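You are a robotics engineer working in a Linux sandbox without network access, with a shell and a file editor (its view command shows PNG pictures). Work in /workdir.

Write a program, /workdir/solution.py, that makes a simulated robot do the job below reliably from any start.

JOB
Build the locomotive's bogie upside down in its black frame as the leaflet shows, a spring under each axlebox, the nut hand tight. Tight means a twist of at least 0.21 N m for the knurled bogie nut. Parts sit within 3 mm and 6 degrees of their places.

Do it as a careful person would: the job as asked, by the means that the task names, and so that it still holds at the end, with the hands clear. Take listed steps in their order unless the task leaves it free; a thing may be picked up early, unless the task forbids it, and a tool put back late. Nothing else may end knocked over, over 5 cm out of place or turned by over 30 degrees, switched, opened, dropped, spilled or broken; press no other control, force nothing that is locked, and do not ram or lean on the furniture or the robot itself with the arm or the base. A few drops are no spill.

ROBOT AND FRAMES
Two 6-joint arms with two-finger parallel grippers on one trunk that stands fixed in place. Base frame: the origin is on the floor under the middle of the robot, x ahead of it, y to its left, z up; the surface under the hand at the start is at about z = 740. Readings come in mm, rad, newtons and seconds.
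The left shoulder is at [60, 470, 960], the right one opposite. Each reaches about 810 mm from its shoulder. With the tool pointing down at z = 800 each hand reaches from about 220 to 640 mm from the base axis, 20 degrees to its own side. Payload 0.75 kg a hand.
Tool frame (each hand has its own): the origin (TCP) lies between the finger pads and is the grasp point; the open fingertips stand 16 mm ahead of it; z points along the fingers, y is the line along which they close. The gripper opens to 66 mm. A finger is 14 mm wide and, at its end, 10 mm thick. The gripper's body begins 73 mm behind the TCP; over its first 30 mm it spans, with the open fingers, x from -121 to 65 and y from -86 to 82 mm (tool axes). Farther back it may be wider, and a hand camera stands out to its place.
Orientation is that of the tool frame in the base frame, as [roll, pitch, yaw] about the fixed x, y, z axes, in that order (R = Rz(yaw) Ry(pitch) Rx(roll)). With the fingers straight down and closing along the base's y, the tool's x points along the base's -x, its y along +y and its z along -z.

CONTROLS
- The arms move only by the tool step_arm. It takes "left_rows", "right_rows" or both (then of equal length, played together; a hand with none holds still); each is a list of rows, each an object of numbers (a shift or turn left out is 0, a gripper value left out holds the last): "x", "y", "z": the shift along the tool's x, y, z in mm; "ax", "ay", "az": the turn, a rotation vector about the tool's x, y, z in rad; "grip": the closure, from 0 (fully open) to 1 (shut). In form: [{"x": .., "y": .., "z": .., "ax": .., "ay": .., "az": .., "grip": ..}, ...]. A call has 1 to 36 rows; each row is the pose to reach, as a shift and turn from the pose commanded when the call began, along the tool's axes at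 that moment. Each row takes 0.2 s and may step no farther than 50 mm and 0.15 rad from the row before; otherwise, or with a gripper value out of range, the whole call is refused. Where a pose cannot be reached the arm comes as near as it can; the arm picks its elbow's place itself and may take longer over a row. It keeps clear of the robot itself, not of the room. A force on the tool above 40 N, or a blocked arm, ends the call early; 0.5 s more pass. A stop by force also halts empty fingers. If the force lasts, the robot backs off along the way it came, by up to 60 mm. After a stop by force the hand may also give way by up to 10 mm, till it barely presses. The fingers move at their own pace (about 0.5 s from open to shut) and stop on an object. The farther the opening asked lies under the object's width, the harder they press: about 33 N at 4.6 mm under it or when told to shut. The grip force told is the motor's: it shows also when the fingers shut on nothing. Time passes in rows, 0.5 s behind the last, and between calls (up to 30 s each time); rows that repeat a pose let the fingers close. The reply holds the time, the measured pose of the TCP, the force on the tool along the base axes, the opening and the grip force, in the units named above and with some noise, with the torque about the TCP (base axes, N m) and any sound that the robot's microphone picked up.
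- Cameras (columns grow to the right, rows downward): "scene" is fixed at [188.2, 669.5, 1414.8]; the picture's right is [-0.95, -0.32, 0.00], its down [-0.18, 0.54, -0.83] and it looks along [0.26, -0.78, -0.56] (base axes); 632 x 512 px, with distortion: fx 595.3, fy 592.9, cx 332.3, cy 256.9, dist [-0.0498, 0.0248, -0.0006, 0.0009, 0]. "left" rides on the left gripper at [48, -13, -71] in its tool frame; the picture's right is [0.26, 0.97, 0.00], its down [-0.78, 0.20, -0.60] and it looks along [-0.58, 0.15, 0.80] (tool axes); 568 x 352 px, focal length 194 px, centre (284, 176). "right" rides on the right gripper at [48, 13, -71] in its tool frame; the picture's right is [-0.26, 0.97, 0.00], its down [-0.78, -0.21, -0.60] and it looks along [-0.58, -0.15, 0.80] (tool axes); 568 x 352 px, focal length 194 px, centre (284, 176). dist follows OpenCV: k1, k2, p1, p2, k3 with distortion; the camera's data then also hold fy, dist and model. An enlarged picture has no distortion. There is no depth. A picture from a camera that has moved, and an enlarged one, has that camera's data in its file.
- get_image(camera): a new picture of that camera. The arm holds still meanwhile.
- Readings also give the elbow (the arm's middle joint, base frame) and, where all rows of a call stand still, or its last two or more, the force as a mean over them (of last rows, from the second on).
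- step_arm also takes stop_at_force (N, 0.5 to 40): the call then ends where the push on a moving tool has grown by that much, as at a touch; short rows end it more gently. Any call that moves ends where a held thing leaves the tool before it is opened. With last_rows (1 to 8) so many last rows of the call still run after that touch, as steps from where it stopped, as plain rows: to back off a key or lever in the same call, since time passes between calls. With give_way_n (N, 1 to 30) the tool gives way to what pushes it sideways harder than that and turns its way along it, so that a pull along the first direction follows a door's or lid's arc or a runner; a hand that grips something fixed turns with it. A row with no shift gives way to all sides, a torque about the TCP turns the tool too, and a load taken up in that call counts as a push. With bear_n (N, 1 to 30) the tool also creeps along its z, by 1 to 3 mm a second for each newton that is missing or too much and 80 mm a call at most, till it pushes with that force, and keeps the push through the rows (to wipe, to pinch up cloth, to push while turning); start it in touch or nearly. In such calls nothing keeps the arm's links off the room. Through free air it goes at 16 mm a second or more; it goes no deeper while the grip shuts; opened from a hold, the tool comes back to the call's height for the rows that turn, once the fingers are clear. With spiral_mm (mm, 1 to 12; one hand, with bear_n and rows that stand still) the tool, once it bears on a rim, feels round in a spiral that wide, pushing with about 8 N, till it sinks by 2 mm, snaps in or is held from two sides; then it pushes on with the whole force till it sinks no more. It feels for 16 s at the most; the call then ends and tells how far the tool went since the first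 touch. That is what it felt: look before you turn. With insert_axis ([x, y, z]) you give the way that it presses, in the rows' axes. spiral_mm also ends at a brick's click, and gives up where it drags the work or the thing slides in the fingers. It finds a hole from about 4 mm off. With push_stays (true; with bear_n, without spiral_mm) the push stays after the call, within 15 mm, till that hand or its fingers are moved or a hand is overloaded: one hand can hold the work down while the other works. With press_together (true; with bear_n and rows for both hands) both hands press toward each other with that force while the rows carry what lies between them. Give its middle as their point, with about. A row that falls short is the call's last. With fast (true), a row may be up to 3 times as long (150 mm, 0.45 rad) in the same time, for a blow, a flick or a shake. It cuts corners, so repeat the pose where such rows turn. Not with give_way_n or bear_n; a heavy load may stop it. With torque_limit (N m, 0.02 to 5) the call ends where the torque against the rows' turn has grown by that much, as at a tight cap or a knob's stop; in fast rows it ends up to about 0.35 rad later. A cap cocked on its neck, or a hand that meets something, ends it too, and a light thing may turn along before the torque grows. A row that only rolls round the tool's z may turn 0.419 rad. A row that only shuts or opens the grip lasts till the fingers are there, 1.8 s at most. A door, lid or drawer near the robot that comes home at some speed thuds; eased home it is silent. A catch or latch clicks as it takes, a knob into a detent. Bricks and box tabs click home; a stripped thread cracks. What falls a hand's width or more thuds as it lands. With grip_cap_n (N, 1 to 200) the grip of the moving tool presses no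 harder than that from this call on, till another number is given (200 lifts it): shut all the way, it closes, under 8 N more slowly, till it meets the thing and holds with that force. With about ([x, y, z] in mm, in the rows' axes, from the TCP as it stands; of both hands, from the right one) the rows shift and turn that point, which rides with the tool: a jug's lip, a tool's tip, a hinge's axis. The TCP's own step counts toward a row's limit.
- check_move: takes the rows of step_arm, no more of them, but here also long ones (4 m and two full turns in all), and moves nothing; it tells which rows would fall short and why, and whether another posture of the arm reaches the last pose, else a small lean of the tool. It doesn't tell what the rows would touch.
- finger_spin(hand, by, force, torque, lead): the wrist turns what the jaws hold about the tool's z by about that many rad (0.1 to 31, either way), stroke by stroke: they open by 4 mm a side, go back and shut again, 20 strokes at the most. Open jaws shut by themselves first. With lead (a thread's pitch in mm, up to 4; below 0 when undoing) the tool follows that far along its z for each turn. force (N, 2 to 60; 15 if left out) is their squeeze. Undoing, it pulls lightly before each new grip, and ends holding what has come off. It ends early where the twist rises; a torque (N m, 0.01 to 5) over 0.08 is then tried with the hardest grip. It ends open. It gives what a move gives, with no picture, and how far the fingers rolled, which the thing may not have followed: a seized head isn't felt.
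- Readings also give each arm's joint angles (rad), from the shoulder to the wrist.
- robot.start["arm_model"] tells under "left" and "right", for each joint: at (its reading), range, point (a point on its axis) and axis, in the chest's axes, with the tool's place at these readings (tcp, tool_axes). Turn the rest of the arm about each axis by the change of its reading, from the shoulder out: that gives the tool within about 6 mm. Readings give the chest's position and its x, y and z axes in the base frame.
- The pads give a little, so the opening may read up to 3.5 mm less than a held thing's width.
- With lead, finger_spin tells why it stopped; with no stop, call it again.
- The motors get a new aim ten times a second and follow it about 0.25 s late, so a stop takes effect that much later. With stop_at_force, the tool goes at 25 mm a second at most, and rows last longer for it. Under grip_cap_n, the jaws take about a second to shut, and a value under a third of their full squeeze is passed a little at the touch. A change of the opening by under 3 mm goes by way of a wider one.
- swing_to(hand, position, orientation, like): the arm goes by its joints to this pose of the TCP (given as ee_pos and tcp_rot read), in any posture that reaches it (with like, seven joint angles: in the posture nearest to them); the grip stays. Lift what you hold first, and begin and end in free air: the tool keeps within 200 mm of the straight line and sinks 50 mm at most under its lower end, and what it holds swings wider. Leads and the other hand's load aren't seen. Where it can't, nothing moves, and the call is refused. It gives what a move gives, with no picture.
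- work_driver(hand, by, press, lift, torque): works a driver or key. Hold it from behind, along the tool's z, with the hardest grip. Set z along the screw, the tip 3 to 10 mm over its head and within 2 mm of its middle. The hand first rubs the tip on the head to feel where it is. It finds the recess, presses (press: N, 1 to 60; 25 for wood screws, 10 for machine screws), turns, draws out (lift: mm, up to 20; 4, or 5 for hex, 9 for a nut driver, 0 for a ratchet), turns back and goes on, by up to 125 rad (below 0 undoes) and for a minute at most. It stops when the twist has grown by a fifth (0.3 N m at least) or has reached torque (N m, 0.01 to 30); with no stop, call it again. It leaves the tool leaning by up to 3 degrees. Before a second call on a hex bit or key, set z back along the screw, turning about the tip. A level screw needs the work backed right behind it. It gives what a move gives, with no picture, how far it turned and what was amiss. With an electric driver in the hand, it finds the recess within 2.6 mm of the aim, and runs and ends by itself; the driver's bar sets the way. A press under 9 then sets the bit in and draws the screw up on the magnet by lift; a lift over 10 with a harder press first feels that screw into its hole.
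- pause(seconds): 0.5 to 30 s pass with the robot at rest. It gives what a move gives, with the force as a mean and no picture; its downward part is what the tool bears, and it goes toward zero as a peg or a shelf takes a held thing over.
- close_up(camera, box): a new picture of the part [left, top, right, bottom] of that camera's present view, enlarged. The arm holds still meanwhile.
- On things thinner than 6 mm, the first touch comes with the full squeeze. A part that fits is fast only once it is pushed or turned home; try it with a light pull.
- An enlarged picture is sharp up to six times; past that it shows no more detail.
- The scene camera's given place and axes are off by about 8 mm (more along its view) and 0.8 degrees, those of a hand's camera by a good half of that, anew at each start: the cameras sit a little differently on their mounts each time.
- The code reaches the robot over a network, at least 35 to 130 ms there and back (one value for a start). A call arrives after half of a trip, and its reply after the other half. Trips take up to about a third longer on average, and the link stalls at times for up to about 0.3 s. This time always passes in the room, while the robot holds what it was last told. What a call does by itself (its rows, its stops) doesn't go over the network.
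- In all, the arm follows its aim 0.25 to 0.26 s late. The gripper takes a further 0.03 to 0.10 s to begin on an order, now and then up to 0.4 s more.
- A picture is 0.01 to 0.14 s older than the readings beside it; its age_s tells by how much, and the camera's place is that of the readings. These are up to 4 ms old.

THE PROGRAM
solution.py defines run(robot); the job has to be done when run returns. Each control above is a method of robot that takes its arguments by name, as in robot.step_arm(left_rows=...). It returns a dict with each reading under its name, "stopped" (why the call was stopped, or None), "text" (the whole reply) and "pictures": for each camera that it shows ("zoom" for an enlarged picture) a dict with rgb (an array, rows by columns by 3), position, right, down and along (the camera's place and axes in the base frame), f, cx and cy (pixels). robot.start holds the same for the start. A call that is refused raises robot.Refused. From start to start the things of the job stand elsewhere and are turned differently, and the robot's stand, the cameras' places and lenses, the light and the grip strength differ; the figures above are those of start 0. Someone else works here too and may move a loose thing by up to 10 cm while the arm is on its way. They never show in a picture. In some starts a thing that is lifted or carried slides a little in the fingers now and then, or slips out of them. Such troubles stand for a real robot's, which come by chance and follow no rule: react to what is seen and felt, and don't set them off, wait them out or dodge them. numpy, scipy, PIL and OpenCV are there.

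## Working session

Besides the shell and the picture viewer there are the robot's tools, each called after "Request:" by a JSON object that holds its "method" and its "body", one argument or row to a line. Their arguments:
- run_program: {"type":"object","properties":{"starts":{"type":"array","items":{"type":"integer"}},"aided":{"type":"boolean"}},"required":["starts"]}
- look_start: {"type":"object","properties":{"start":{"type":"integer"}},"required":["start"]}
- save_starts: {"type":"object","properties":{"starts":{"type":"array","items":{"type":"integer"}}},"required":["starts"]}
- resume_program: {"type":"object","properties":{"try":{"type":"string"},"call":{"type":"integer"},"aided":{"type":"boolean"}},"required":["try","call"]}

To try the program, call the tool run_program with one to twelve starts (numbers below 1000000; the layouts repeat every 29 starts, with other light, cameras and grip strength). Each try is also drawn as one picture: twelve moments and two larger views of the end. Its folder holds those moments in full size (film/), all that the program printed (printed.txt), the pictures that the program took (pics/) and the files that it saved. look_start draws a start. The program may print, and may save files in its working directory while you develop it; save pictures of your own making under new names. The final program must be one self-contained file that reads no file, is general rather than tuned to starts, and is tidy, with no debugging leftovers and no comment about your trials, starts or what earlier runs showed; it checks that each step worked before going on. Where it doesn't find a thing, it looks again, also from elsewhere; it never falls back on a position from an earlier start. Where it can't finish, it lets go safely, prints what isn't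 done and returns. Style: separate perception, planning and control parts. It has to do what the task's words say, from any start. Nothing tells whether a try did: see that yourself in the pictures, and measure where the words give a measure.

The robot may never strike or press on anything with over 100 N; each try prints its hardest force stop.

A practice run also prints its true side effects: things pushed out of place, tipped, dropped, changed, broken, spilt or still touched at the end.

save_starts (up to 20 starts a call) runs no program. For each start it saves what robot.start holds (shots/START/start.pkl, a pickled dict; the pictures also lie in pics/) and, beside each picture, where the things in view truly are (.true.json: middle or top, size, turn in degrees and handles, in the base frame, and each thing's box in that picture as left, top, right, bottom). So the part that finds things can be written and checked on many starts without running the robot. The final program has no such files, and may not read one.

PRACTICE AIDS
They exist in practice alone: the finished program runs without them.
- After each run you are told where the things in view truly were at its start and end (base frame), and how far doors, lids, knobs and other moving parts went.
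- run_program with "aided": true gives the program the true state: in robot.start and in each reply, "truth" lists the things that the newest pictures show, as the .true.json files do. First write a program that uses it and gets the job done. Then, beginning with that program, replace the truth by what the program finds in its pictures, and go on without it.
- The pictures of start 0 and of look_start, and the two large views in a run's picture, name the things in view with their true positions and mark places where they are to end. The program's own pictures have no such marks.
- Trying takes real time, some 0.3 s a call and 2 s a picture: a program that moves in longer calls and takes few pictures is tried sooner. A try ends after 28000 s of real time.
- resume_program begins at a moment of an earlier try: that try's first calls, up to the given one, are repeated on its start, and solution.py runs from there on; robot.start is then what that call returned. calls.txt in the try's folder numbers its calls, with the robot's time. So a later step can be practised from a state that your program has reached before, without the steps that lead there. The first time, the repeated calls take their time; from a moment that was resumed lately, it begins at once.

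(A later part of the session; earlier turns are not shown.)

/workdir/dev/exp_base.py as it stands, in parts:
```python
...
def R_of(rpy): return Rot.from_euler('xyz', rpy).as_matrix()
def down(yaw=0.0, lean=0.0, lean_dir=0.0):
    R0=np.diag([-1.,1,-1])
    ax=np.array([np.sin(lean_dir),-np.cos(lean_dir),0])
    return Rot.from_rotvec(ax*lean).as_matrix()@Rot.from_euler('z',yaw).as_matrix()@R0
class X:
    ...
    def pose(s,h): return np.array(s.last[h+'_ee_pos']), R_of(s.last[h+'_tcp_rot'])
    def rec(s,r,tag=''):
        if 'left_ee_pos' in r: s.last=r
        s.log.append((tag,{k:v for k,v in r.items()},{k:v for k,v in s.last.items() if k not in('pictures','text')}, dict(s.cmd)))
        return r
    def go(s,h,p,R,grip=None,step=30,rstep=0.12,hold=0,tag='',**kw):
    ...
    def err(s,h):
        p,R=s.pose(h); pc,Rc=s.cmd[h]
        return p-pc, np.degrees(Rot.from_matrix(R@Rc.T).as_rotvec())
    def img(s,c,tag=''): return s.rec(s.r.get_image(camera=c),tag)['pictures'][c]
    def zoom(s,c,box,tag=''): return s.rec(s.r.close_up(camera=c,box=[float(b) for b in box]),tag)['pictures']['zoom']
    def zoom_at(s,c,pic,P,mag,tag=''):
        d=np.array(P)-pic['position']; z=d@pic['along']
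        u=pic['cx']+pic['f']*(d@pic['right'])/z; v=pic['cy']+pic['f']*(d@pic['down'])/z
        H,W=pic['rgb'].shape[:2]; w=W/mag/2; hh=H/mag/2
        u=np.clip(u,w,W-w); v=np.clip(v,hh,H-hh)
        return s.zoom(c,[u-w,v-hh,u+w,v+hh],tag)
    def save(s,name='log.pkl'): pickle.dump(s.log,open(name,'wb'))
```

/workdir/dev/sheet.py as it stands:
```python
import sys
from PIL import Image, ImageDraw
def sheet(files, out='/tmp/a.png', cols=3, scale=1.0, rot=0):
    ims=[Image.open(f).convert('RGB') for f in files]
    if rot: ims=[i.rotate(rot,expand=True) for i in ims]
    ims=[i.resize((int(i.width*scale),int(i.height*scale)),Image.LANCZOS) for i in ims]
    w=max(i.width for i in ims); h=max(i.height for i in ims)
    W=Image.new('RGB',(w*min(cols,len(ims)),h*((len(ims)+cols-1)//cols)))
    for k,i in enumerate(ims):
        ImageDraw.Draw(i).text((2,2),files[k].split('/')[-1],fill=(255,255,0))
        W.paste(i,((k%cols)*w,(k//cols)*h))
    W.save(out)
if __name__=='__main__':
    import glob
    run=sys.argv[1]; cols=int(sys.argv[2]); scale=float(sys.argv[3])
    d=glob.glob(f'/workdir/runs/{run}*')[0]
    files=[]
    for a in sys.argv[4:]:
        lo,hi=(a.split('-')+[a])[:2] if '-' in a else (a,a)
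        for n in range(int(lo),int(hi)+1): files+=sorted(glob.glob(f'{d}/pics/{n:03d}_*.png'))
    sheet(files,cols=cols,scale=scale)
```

View /tmp/a.png

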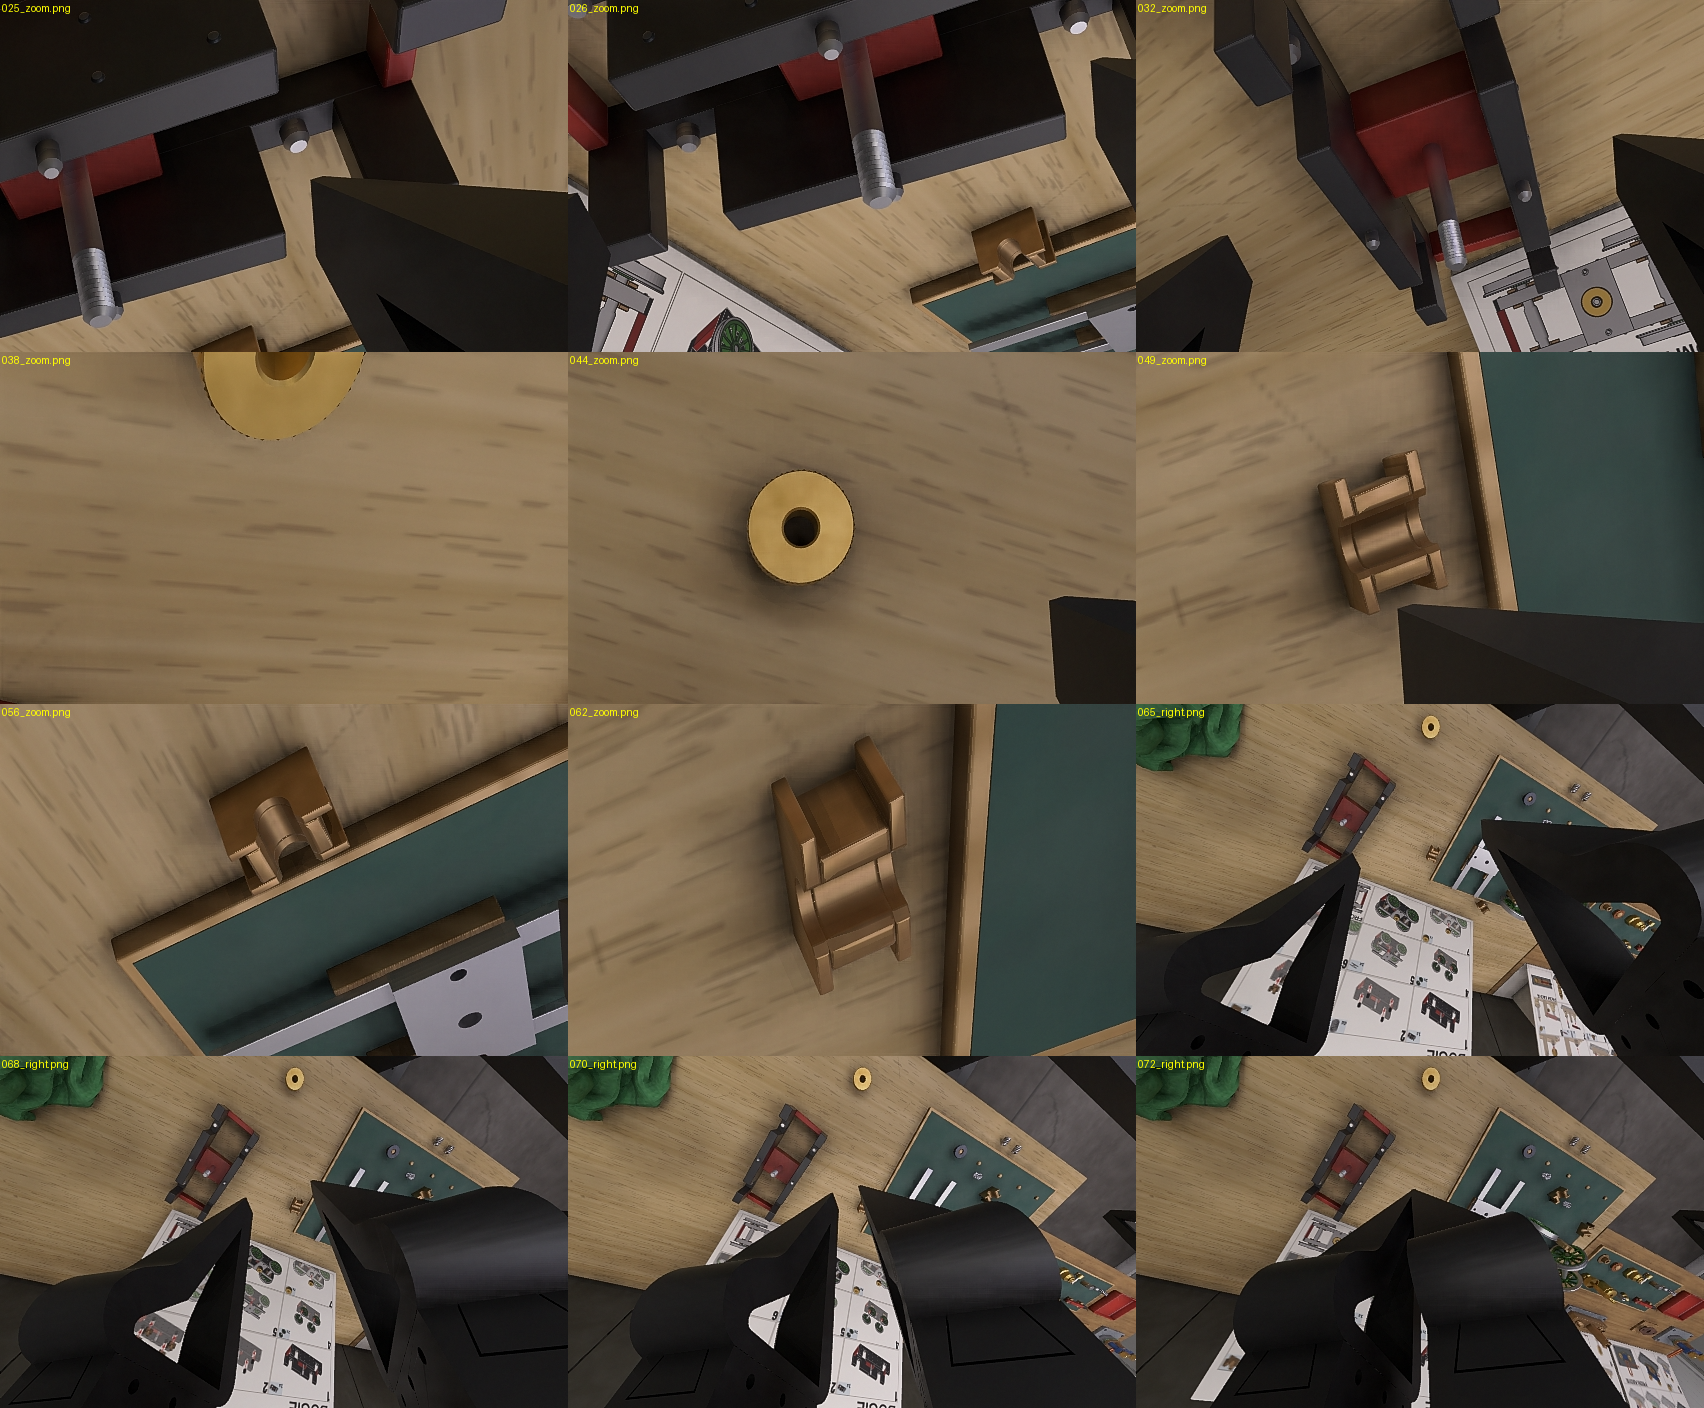

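```bash
cd /workdir; cat > dev/kin.py <<'EOF'
def rz(a): c,s=np.cos(a),np.sin(a); return np.array([[c,-s,0],[s,c,0],[0,0,1.]])
def ry(a): c,s=np.cos(a),np.sin(a); return np.array([[c,0,s],[0,1,0],[-s,0,c]])
SH={'left':np.array([60,470,960.]),'right':np.array([60,-470,960.])}
SG={'left':-1,'right':1}
def fk(h,q):
    s=SG[h]; R1=rz(s*q[0]); R2=R1@ry(q[1]); e=SH[h]+R2@[60,0,300]; R3=R2@ry(q[3]); w=e+R3@[0,0,300]
    R=R3@rz(s*q[4])@ry(q[5])@rz(s*q[6]); return w+R[:,2]*199.7,R
def ik(h,p,R):
    s=SG[h]; w=np.array(p)-R[:,2]*199.7-SH[h]; a=np.arctan2(w[1],w[0]); r=np.hypot(w[0],w[1]); d=np.linalg.norm(w)
    L1=np.hypot(60,300); L2=300; c=(d*d-L1*L1-L2*L2)/(2*L1*L2)
    if abs(c)>1: return None
    b=np.arccos(c); t=np.arctan2(r,w[2])-np.arctan2(L2*np.sin(b),L1+L2*c); o=np.arctan2(60,300)
    q2=t-o; q4=b+o; M=(rz(a)@ry(q2+q4)).T@R
    return np.array([s*a,q2,0,q4,s*np.arctan2(M[1,2],M[0,2]),np.arccos(M[2,2]),s*np.arctan2(M[2,1],-M[2,0])])
EOF
python3 - <<'EOF'
exec(open('/workdir/dev/exp_base.py').read()); exec(open('/workdir/dev/kin.py').read())
L=pickle.load(open('/workdir/runs/004_start0/log.pkl','rb'))
for t,r,l,c in L[::9]:
    for h in ('left','right'):
        p,R=fk(h,l[h+'_joint angles']); print(h,p-l[h+'_ee_pos'],np.degrees(Rot.from_matrix(R@R_of(l[h+'_tcp_rot']).T).as_rotvec()), ik(h,l[h+'_ee_pos'],R_of(l[h+'_tcp_rot']))-l[h+'_joint angles'])
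EOF
cat > /tmp/e.py <<'EOF'
def run(robot):
    x=X(robot)
    C=np.array([499,-334,779.]); a=np.radians(-14)
    def safe(h,p,R,tag=''):
        cur=x.cmd[h][0]
        x.go(h,[cur[0],cur[1],max(cur[2],900)],x.cmd[h][1])
        x.go(h,[p[0],p[1],max(p[2],900)],R)
        r=x.go(h,p,R,hold=2,tag=tag); print(tag,p,r['stopped'],x.err(h),[k for k in r if 'reach' in k])
    def view(h,P,yaw,lean,dist,mags,tag=''):
        R=down(yaw,lean,yaw); s=SG[h]
        cam=np.array([48,13*s,-71.]); d=np.array([-0.40,-0.11*s,0.91])
        p=np.array(P)-R@(cam+d*dist)
        if ik(h,p,R) is None: print('no ik',tag); return
        safe(h,p,R,tag)
        pic=x.img(h,tag)
        for m,Q in mags: x.zoom_at(h,pic,Q,m,tag)
    S=[283,67,746]; S2=[385,112,757]; W=[495,64,791]; W2=[515,220,783]
    view('left',S,-1.1,-0.2,140,[(6,S)],'sl')
    view('left',S2,-0.8,0.0,140,[(6,S2)],'ss')
    view('left',S2,-0.8,0.7,140,[(6,S2)],'ss')
    view('left',W2,-0.75,0.2,200,[(2.2,W2)],'w')
    view('left',W,-1.57,0.2,190,[(2.2,W)],'w')
    view('left',W,-1.57,0.7,210,[(2.5,W)],'w')
    safe('left',[300,300,950],down(-0.5))
    K=[475,-50,764]; Wa=[337,-45,760]; N=[322,-259,749.]
    view('right',K,1.57,0.1,190,[(1.5,K),(4,K)],'k')
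    view('right',K,0.3,0.5,200,[(2,K),(4,K)],'k')
    view('right',Wa,1.0,0.1,140,[(5,Wa)],'wa')
    view('right',Wa,1.0,0.7,150,[(5,Wa)],'wa')
    view('right',N,1.9,0.65,150,[(4,N)],'nut')
    # small moves
    p=np.array([480,-330,880.]); R=down(a+np.pi/2)
    safe('right',p,R)
    for ax in range(3):
        for sgn,n in ((1,5),(-1,7)):
            for i in range(n):
                p=p.copy(); p[ax]+=sgn*1.0
                r=x.go('right',p,R,tag='small'); print(ax,sgn,x.pose('right')[0],*x.err('right'),r['right_force'])
    for i in range(3):
        r=x.rec(robot.pause(seconds=1)); print(x.pose('right')[0],*x.err('right'),r['right_force'])
    x.save()
EOF
cat dev/exp_base.py dev/kin.py /tmp/e.py > solution.py
```

```text
left [ 0.36 -0.68  0.31] [-0.02  0.04 -0.06] [ 0.   -0.    0.    0.01 -0.   -0.    0.  ]
right [0.73 0.22 0.12] [ 0.02  0.09 -0.04] [ 0. -0.  0.  0. -0. -0.  0.]
left [ 0.2  -0.54  0.03] [ 0.03  0.07 -0.06] [-0. -0.  0.  0. -0. -0.  0.]
right [0.51 0.14 0.11] [0.02 0.08 0.04] [ 0. -0.  0.  0. -0. -0.  0.]
left [ 0.56 -0.4   0.22] [-0.12 -0.05  0.04] [ 0. -0.  0.  0. -0.  0.  0.]
right [ 0.13  0.01 -0.32] [-0.11  0.13  0.12] [-0. -0.  0.  0.  0. -0. -0.]
left [0.29 0.02 0.13] [0.02 0.05 0.04] [ 0. -0.  0.  0. -0. -0.  0.]
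right [ 0.14  0.15 -0.05] [ 0.02  0.03 -0.04] [ 0. -0.  0.  0. -0. -0.  0.]
left [ 0.59 -0.18  0.33] [-0.04  0.05  0.04] [ 0. -0.  0.  0. -0. -0.  0.]
right [0.4  0.04 0.05] [-0.06 -0.01  0.08] [-0. -0.  0.  0.  0. -0.  0.]
left [-0.09 -0.85  0.43] [-0.04  0.05 -0.08] [-0. -0.  0.  0. -0. -0.  0.]
right [ 0.09 -0.43 -0.96] [-0.14  0.1   0.18] [ 0. -0.  0.  0.  0. -0.  0.]
left [-0.27 -0.47 -0.15] [ 0.05  0.12 -0.08] [-0. -0.  0.  0. -0. -0.  0.]
right [ 0.07  0.35 -0.18] [-0.08  0.08  0.14] [-0. -0.  0.  0.  0. -0.  0.]
```

Request:
{"method": "run_program", "body": {
  "starts": [0],
  "aided": true
}}

```text
start 0: the program ran to its end; ended at 97 s after 102 calls; force stops 0; side effects: none; picture: runs/005_start0/film.png
truly, at the start (base frame, mm): bogie frame middle [499.0, -334.0, 779.0], turned -14.0 degrees; bogie spring middle [357.0, 21.0, 757.0], turned 173.0 degrees; bronze axlebox middle [377.0, 73.0, 761.0], turned -30.0 degrees; bogie spring middle [283.0, 34.0, 746.0], turned -90.0 degrees; bronze axlebox middle [509.0, -159.0, 751.0], turned 3.0 degrees; bogie spring middle [385.0, 112.0, 757.0], turned -91.0 degrees; bronze axlebox middle [587.0, 23.0, 751.0], turned -115.0 degrees; bogie spring middle [283.0, 67.0, 746.0], turned -90.0 degrees; bronze axlebox middle [413.0, 204.0, 761.0], turned 25.0 degrees; wheel set middle [515.0, 220.0, 783.0], turned 138.0 degrees; wheel set middle [495.0, 64.0, 791.0], turned -90.0 degrees; keep plate middle [475.0, -50.0, 764.0], turned 0.0 degrees; thick washer middle [337.0, -45.0, 760.0], turned -90.0 degrees; knurled bogie nut middle [322.0, -259.0, 749.0], turned 37.0 degrees; bogie parts board middle [437.0, 44.0, 766.0], turned -90.0 degrees; whistle disc middle [459.0, 343.0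, 758.0], turned -90.0 degrees
truly, at the end (base frame, mm): bogie frame middle [499.0, -334.0, 779.0], turned -14.0 degrees; bogie spring middle [357.0, 21.0, 757.0], turned 173.0 degrees; bronze axlebox middle [377.0, 73.0, 761.0], turned -30.0 degrees; bogie spring middle [283.0, 34.0, 746.0], turned -90.0 degrees; bronze axlebox middle [509.0, -159.0, 751.0], turned 3.0 degrees; bogie spring middle [385.0, 112.0, 757.0], turned -91.0 degrees; bronze axlebox middle [587.0, 23.0, 751.0], turned -115.0 degrees; bogie spring middle [283.0, 67.0, 746.0], turned -90.0 degrees; bronze axlebox middle [413.0, 204.0, 761.0], turned 25.0 degrees; wheel set middle [515.0, 220.0, 783.0], turned 138.0 degrees; wheel set middle [495.0, 64.0, 791.0], turned -90.0 degrees; keep plate middle [475.0, -50.0, 764.0], turned 0.0 degrees; thick washer middle [337.0, -45.0, 760.0], turned -90.0 degrees; knurled bogie nut middle [322.0, -259.0, 749.0], turned 37.0 degrees; bogie leaflet middle [725.0, -184.0, 873.0], turned -93.0 degrees; green t-shirt middle [457.0, -609.0, 773.0]
 -1 [ 483.4 -328.4  880.2] [1.4 1.6 0.2] [0.56 0.13 0.12] [4.2, 1.0, 0.8]
0 -1 [ 482.4 -328.9  879.1] [ 1.4  1.1 -0.9] [0.51 0.38 0.12] [7.7, 2.5, 0.8]
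0 -1 [ 480.1 -329.4  877.3] [ 0.1  0.6 -2.7] [0.4  0.65 0.12] [9.5, 2.6, 0.5]
0 -1 [ 478.8 -329.8  875.6] [-0.2  0.2 -4.4] [0.41 0.7  0.12] [9.0, 2.9, -0.6]
0 -1 [ 478.4 -329.5  875.1] [ 0.4  0.5 -4.9] [0.33 0.84 0.01] [10.7, 2.9, -1.1]
1 1 [ 478.2 -329.   875.1] [ 0.2  0.  -4.9] [0.33 0.84 0.01] [5.9, 1.4, -2.1]
1 1 [ 477.6 -327.7  875.3] [-0.4  0.3 -4.7] [0.3  0.73 0.12] [6.2, 2.4, -0.4]
1 1 [ 477.6 -327.7  875.4] [-0.4 -0.7 -4.6] [0.3  0.73 0.12] [6.7, 2.0, -1.2]
1 1 [ 477.2 -326.2  875.4] [-0.8 -0.2 -4.6] [0.3  0.73 0.01] [0.0, -0.3, -2.5]
1 1 [ 477.1 -325.7  875.6] [-0.9 -0.7 -4.4] [0.3  0.73 0.01] [-0.5, -0.5, -3.5]
1 -1 [ 476.9 -325.6  875.5] [-1.1  0.4 -4.5] [0.3  0.73 0.01] [0.2, -0.6, -2.0]
1 -1 [ 476.9 -325.6  875.6] [-1.1  1.4 -4.4] [0.41 0.7  0.01] [5.5, 1.8, -1.7]
1 -1 [ 476.9 -325.6  875.6] [-1.1  2.4 -4.4] [0.41 0.7  0.01] [5.1, 1.7, -2.0]
1 -1 [ 477.  -326.7  875.6] [-1.   2.3 -4.4] [0.3  0.73 0.12] [6.6, 1.8, -1.0]
1 -1 [ 477.4 -327.9  875.5] [-0.6  2.1 -4.5] [0.3  0.73 0.01] [6.3, 2.1, -1.6]
1 -1 [ 478.  -328.6  875.6] [ 0.   2.4 -4.4] [0.41 0.7  0.01] [6.2, 1.9, -0.5]
1 -1 [ 478.1 -329.6  875.5] [ 0.1  2.4 -4.5] [0.41 0.7  0.01] [10.0, 3.5, -0.7]
2 1 [ 478.  -329.7  875.5] [ 0.   2.3 -5.5] [0.41 0.7  0.01] [8.9, 4.4, -1.9]
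2 1 [ 477.9 -329.8  875.6] [-0.1  2.2 -6.4] [0.41 0.7  0.01] [8.0, 3.2, -3.8]
2 1 [ 477.4 -329.6  875.6] [-0.6  2.4 -7.4] [0.33 0.84 0.01] [8.5, 3.8, -5.1]
2 1 [ 477.  -329.8  875.9] [-1.   2.2 -8.1] [0.24 0.98 0.01] [9.6, 3.2, -5.5]
2 1 [ 476.  -330.2  876.2] [-2.   1.8 -8.8] [0.17 1.17 0.01] [5.4, 2.1, -5.3]
2 -1 [ 476.1 -330.2  876.7] [-1.9  1.8 -7.3] [0.16 1.12 0.01] [11.8, 3.3, -4.5]
2 -1 [ 476.2 -330.4  876.8] [-1.8  1.6 -6.2] [0.27 1.09 0.01] [11.3, 3.9, -2.8]
2 -1 [ 476.5 -330.3  876.9] [-1.5  1.7 -5.1] [0.24 0.98 0.01] [11.6, 4.7, -2.3]
2 -1 [ 476.9 -330.2  876.9] [-1.1  1.8 -4.1] [0.33 0.84 0.01] [4.4, 1.5, -1.4]
2 -1 [ 477.6 -329.9  876.8] [-0.4  2.1 -3.2] [0.34 0.66 0.01] [7.8, 2.4, 0.0]
2 -1 [ 477.9 -329.9  876.8] [-0.1  2.1 -2.2] [0.34 0.66 0.01] [4.8, 1.5, 0.4]
2 -1 [ 478.2 -330.   876.7] [ 0.2  2.  -1.3] [0.42 0.52 0.01] [2.4, 2.4, -0.1]
[ 478.2 -330.1  876.6] [ 0.2  1.9 -1.4] [0.42 0.52 0.01] [2.9, 0.8, 0.7]
[ 478.2 -330.1  876.6] [ 0.2  1.9 -1.4] [0.42 0.52 0.01] [2.5, 1.1, 0.2]
[ 478.2 -330.2  876.6] [ 0.2  1.8 -1.4] [0.42 0.52 0.01] [2.2, 0.4, 0.2]
```

```bash
cd /workdir; head -24 runs/005_start0/printed.txt; python3 -c "
import glob,sys
sys.path.insert(0,'dev')
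from sheet import sheet
sheet(sorted(glob.glob('runs/005_start0/pics/*zoom.png')),cols=3)"
```

```text
sl [282.39  62.91 802.87] None (array([ 0.41, -1.81,  7.63]), array([-0.72, -0.47,  0.12])) []
ss [377.7  116.07 813.4 ] None (array([ 1.7 , -1.47,  7.4 ]), array([-0.35, -0.29, -0.15])) []
ss [353.7  140.78 794.98] None (array([ 3.2 , -2.48, 74.42]), array([-0.93,  0.04,  0.53])) ['left hand out of reach, approached as far as the arm can']
w [469.78 249.82 885.43] None (array([-0.08, -3.22, 72.47]), array([-0.51,  0.16, -0.13])) []
w [487.06 111.68 885.31] None (array([ 0.24, -0.98, 70.09]), array([-0.23,  0.48,  0.15])) []
w [484.82 168.9  859.67] None (array([-0.62, -0.5 , 73.33]), array([-0.29, -0.16, -0.24])) []
 [300, 300, 950] None (array([ 3.2, -1.8, 66.3]), array([-0.39,  0.54, -0.09])) []
k [467.07 -88.03 862.6 ] None (array([1.53, 0.53, 3.9 ]), array([-0.12, -0.32, -0.28])) []
k [394.67 -65.43 846.07] None (array([3.43, 2.03, 7.43]), array([ 0.16, -0.25, -0.32])) []
wa [327.64 -55.14 815.32] None (array([2.96, 0.44, 4.68]), array([ 0.02, -0.6 , -0.36])) []
wa [306.3  -86.34 802.37] None (array([3.5 , 3.44, 4.83]), array([ 0.11, -0.26, -0.04])) []
nut [ 334.59 -306.68  793.88] None (array([2.11, 2.48, 3.52]), array([ 0.67, -0.52,  0.29])) []
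 [ 480. -330.  880.] None (array([1.8, 1.1, 4.1]), array([ 0.83, -0.48,  0.12])) []
0 1 [ 481.6 -329.1  882.4] [0.6 0.9 2.4] [ 0.76 -0.28  0.12] [-4.7, -1.2, 2.4]
0 1 [ 481.1 -329.   880.3] [-0.9  1.   0.3] [0.55 0.08 0.12] [-9.4, -3.9, -0.2]
0 1 [ 481.5 -328.8  880.2] [-1.5  1.2  0.2] [0.55 0.08 0.12] [-9.2, -3.9, -0.2]
0 1 [ 483.  -328.6  881.1] [-1.   1.4  1.1] [0.61 0.06 0.12] [-11.0, -2.6, 0.3]
0 1 [ 483.3 -328.4  880.2] [-1.7  1.6  0.2] [0.56 0.13 0.12] [-10.0, -2.5, 0.2]
0 -1 [ 483.4 -328.4  880.3] [-0.6  1.6  0.3] [0.56 0.13 0.12] [-5.3, -1.9, 1.0]
0 -1 [ 483.4 -328.3  880.2] [0.4 1.7 0.2] [0.56 0.13 0.12] [-0.1, 0.4, 0.8]
0 -1 [ 483.4 -328.4  880.2] [1.4 1.6 0.2] [0.56 0.13 0.12] [4.2, 1.0, 0.8]
0 -1 [ 482.4 -328.9  879.1] [ 1.4  1.1 -0.9] [0.51 0.38 0.12] [7.7, 2.5, 0.8]
0 -1 [ 480.1 -329.4  877.3] [ 0.1  0.6 -2.7] [0.4  0.65 0.12] [9.5, 2.6, 0.5]
0 -1 [ 478.8 -329.8  875.6] [-0.2  0.2 -4.4] [0.41 0.7  0.12] [9.0, 2.9, -0.6]
```

View /tmp/a.png

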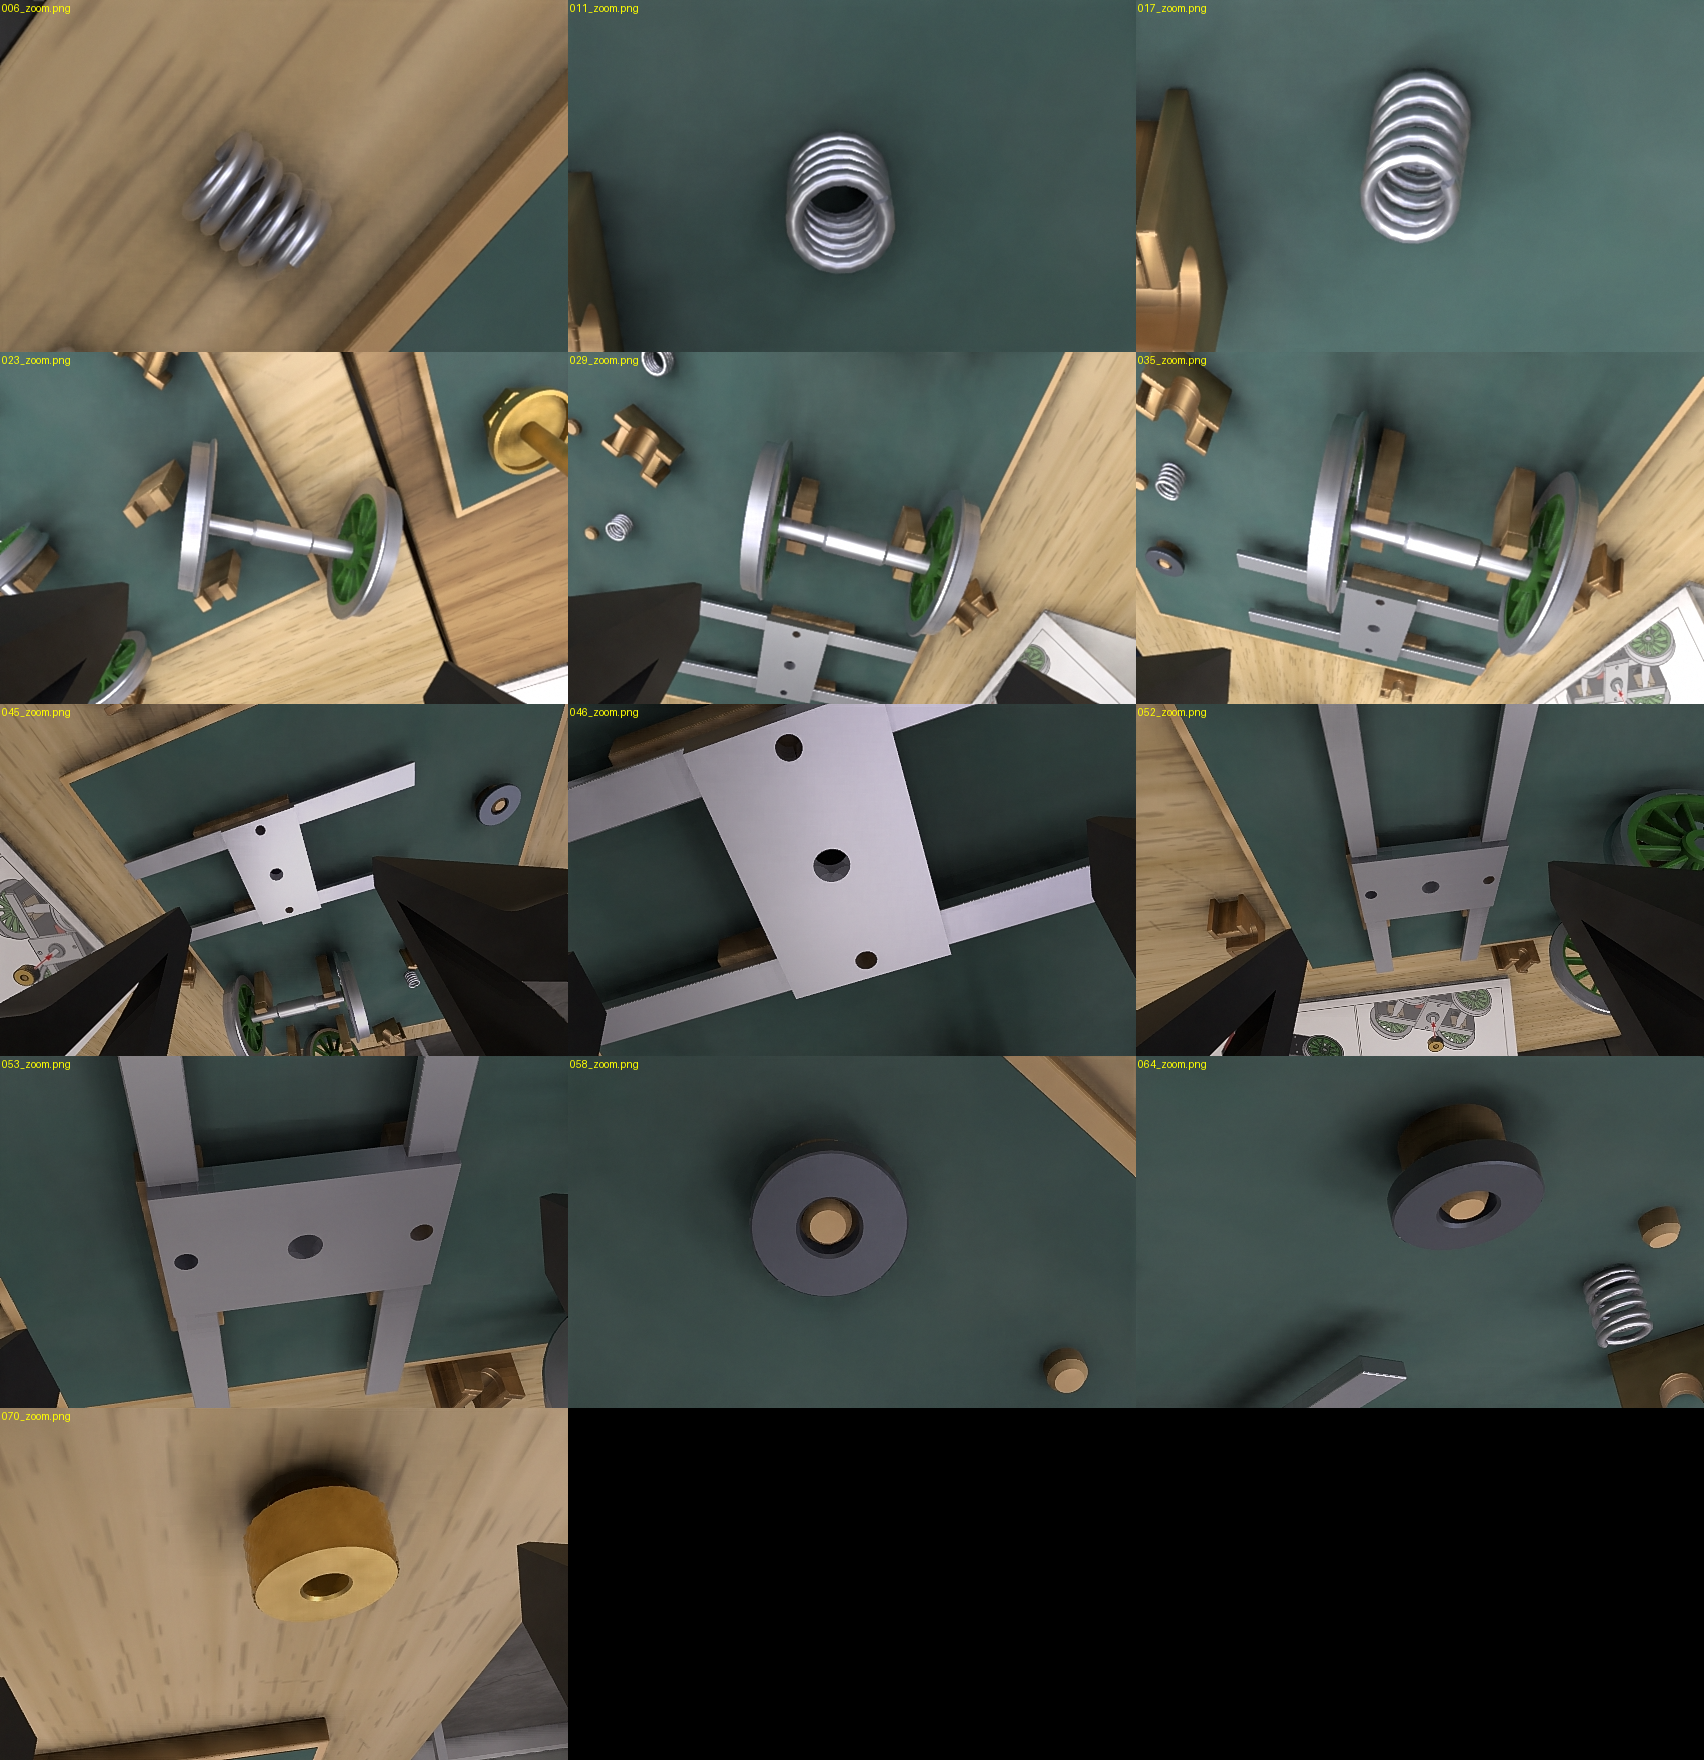

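```bash
cd /workdir; python3 - <<'EOF'
exec(open('/workdir/dev/exp_base.py').read()); exec(open('/workdir/dev/kin.py').read())
np.set_printoptions(precision=1, suppress=True, linewidth=200)
L=pickle.load(open('/workdir/runs/005_start0/log.pkl','rb'))
prev=None
for i,(t,r,l,c) in enumerate(L):
    for k in r:
        if 'reach' in k: print(i,k,r[k])
    if 'left_ee_pos' not in r: continue
    h='right'
    if i<36: continue
    q=ik(h,l[h+'_ee_pos'],R_of(l[h+'_tcp_rot'])); qc=ik(h,*c[h])
    J=[0,1,3,4,5,6]
    if prev is not None and (i<62 or i%2==0): print(i,t.ljust(6),'dq',np.array2string(1000*(q-prev)[J],formatter={'float':lambda v:'%7.1f'%v}),'cmd-q',np.array2string(1000*(qc-q)[J],formatter={'float':lambda v:'%5.1f'%v}),'rd',np.array2string(1000*(np.array(l[h+'_joint angles'])-q)[J],formatter={'float':lambda v:'%4.1f'%v}))
    prev=q
EOF
```

```text
12 left hand out of reach, approached as far as the arm can row 2 (row 2: the arm can't take that pose from this posture; short by 15.0 mm and 0.0 rad)
40        dq [  266.1  -330.4   639.1  -528.2  -603.7  1821.6] cmd-q [  2.9 -19.2   3.1  -2.2   1.2   6.9] rd [-1.1  2.0 -1.6  1.9 -0.4 -4.1]
41 k      dq [    0.7    66.6    35.4   -73.4  -105.0   100.9] cmd-q [  2.2   4.3  20.2  -8.6 -19.0  10.7] rd [ 0.2  1.5 -1.9  2.2 -0.4 -1.9]
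45        dq [    0.5   -61.7   -38.9    69.1   116.5   -93.7] cmd-q [  1.7 -24.1   6.6   2.1 -10.3  -0.3] rd [-0.3  2.2 -2.1  1.2  0.1 -2.2]
46        dq [    1.1    21.2  -155.5   448.3   348.1  -967.3] cmd-q [  1.4   3.9  -4.8  12.2   1.9  -9.2] rd [ 0.6  2.0 -1.5  1.9 -1.1  0.1]
47 wa     dq [    0.5   123.7    80.8     0.8  -209.5     2.1] cmd-q [  0.9   5.8   7.1  11.4  -6.9 -11.4] rd [ 0.1  2.2 -2.3  1.1  1.5 -2.0]
50        dq [   -0.5   -93.2   -85.8     1.6   211.9    -5.2] cmd-q [  1.4 -26.7   0.2   9.7  -0.5  -6.1] rd [ 0.6  0.4 -1.5 -0.5  0.5 -0.8]
51        dq [    1.5  -352.7   701.4    -6.5  -956.7     5.9] cmd-q [  2.2 -14.0  11.2  15.4 -16.1  -9.1] rd [ 0.1  1.1 -2.9  2.0  2.2 -2.8]
52 wa     dq [    0.5   247.1    45.7 -3114.9   -31.7  3118.8] cmd-q [  1.7   5.3  16.3 -10.2  17.6  12.6] rd [-0.4  2.0 -1.6 3144.9 -280.1 -3145.6]
55        dq [    0.9  -246.5   -35.1  3114.9    24.4 -3117.7] cmd-q [  0.8 -14.6   0.5  15.5  -8.9 -10.3] rd [ 0.7  2.5 -1.6 -1.0  1.5  1.1]
56        dq [ -840.4   -64.0    36.1   752.7   951.9 -2165.0] cmd-q [ -4.1   8.7  -5.3 -13.6   3.1  -0.5] rd [ 0.1  1.5 -2.6 -1.7  0.6  0.2]
57 nut    dq [   -2.1   299.5    48.2   161.5  -236.8  -313.6] cmd-q [ -2.0   5.5   5.2  -7.7  -8.0   8.4] rd [ 0.2 -0.0  0.2 -1.2 -0.7  1.8]
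60        dq [   -2.7  -276.4   -44.7  -163.0   237.8   296.8] cmd-q [  0.7 -14.4  -8.8 -12.2   2.0  16.4] rd [-0.1  1.4 -1.1 -2.2  1.6 -0.0]
61        dq [  164.3   260.9  -584.8  -721.4    43.3  1155.3] cmd-q [  3.4   6.5  -7.9 -13.8   7.5  11.0] rd [-0.4  0.5 -1.3  0.2 -0.7 -0.3]
62        dq [   -0.5    26.8    17.4    -1.4   -50.5    -0.5] cmd-q [  3.9   7.1   3.4 -12.4   1.8  11.4] rd [ 0.2  1.7 -2.7 -2.4  1.8  0.1]
64 small  dq [    1.2     5.9    -1.9    -1.7     3.1     1.9] cmd-q [  1.5   3.1  -4.0 -10.6   2.6   8.3] rd [-0.8 -0.0 -0.8 -0.6 -0.1 -1.5]
66 small  dq [   -1.0     2.8    -8.0     0.9     4.6    -1.4] cmd-q [  1.0   4.4  -3.3 -11.5   1.1   8.1] rd [ 0.0  1.7 -0.8 -1.5  0.7 -0.3]
68 small  dq [   -0.1     0.1    -0.6    -0.0     0.5    -0.1] cmd-q [  0.7   1.2  -0.8 -11.2   0.6   7.7] rd [-0.2  1.4 -2.3 -1.2  1.2 -0.8]
70 small  dq [   -0.2    -0.1     0.2     0.0    -0.1    -0.2] cmd-q [  2.1  -4.6   8.4 -11.2  -2.9   9.1] rd [-0.2  1.2 -2.4 -1.2  1.5 -0.8]
72 small  dq [    0.7    -1.4     9.0    -0.4    -2.6     0.9] cmd-q [  3.3  -9.9   6.2 -11.2  -4.9  10.4] rd [-0.4  1.7 -1.9 -1.2  0.1 -0.9]
74 small  dq [    1.2     1.5    -0.6    -0.7     1.8     3.5] cmd-q [  3.7 -16.0   8.0 -11.2  -4.2   8.9] rd [-0.4  1.1 -2.3 -1.2  0.4 -1.9]
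76 small  dq [    3.7    -1.8     2.1    -1.2    -2.1     2.2] cmd-q [  3.1 -12.3   2.6 -10.0  -0.8   9.8] rd [ 0.6  3.0 -2.6 -0.0  2.6 -0.3]
78 small  dq [    3.5     0.3    -0.5     0.1     0.1     5.5] cmd-q [  3.9 -10.5   0.1 -10.1   0.0   8.6] rd [ 0.2  0.9 -2.0 -0.1  1.1 -1.7]
80 small  dq [    0.4    -0.3     0.9     0.0    -0.6     0.4] cmd-q [  2.4 -10.1  -0.2 -10.1  -0.1   7.1] rd [ 0.7  1.3 -4.3 -0.1  2.1 -2.2]
82 small  dq [    0.0     0.0     0.0     0.0     0.0     0.0] cmd-q [ -1.1 -11.2   2.0 -12.0  -0.1   4.4] rd [ 1.4  2.1 -3.2 -2.0  3.3 -0.6]
84 small  dq [   -2.9     0.1     0.2    -0.0    -0.3    -0.9] cmd-q [ -0.9 -13.1   4.7 -10.0  -2.0   3.8] rd [ 0.9  2.1 -3.6 -0.0  1.5 -2.0]
86 small  dq [   -2.2    -0.5     1.2    -0.0    -0.7    -2.2] cmd-q [ -0.3 -14.7   7.4 -11.9  -2.0   5.2] rd [-0.2  1.3 -2.0 -1.9  2.7  0.8]
88 small  dq [   -0.1    -0.5     0.5    -0.0     0.0    -0.1] cmd-q [  0.0 -16.7   3.6 -11.9   3.7   5.5] rd [ 0.1  2.2 -3.1 -1.9  2.9  1.1]
90 small  dq [    0.1    -0.1    -0.9    -0.7     3.8     0.5] cmd-q [ -1.2 -19.9   2.5 -10.5   2.6   3.6] rd [-1.1  1.9 -1.5 -0.5 -0.9 -0.8]
92 small  dq [    0.2    -1.0    -0.3    -0.6     0.4     0.4] cmd-q [ -1.3 -17.5   1.4  -9.8  -1.6   3.2] rd [-1.1  2.3 -2.6  0.2  0.0 -1.2]
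94 small  dq [    0.5    -0.2    -0.0    -1.2    -1.4     1.0] cmd-q [ -0.5 -13.7   3.4 -10.4  -4.6   4.3] rd [-0.4  1.3 -1.3 -0.4  1.6 -0.1]
96 small  dq [    0.5     0.6    -0.6    -0.8    -3.1     0.8] cmd-q [ -0.6 -10.9   5.9 -10.3  -4.1   4.2] rd [-0.5  1.1 -1.4 -0.3  1.6 -0.3]
98 small  dq [   -0.7    -0.7     1.6     0.7    -3.6    -1.1] cmd-q [  0.3  -8.1   8.4 -11.0  -6.6   5.4] rd [ 0.4  1.0 -1.6 -1.0 -0.3 -1.0]
100        dq [    0.0     0.0     0.0     0.0     0.0     0.0] cmd-q [  0.5  -8.1   8.1 -11.0  -6.3   5.6] rd [ 0.6  0.9 -0.9 -1.0  0.0 -0.8]
```

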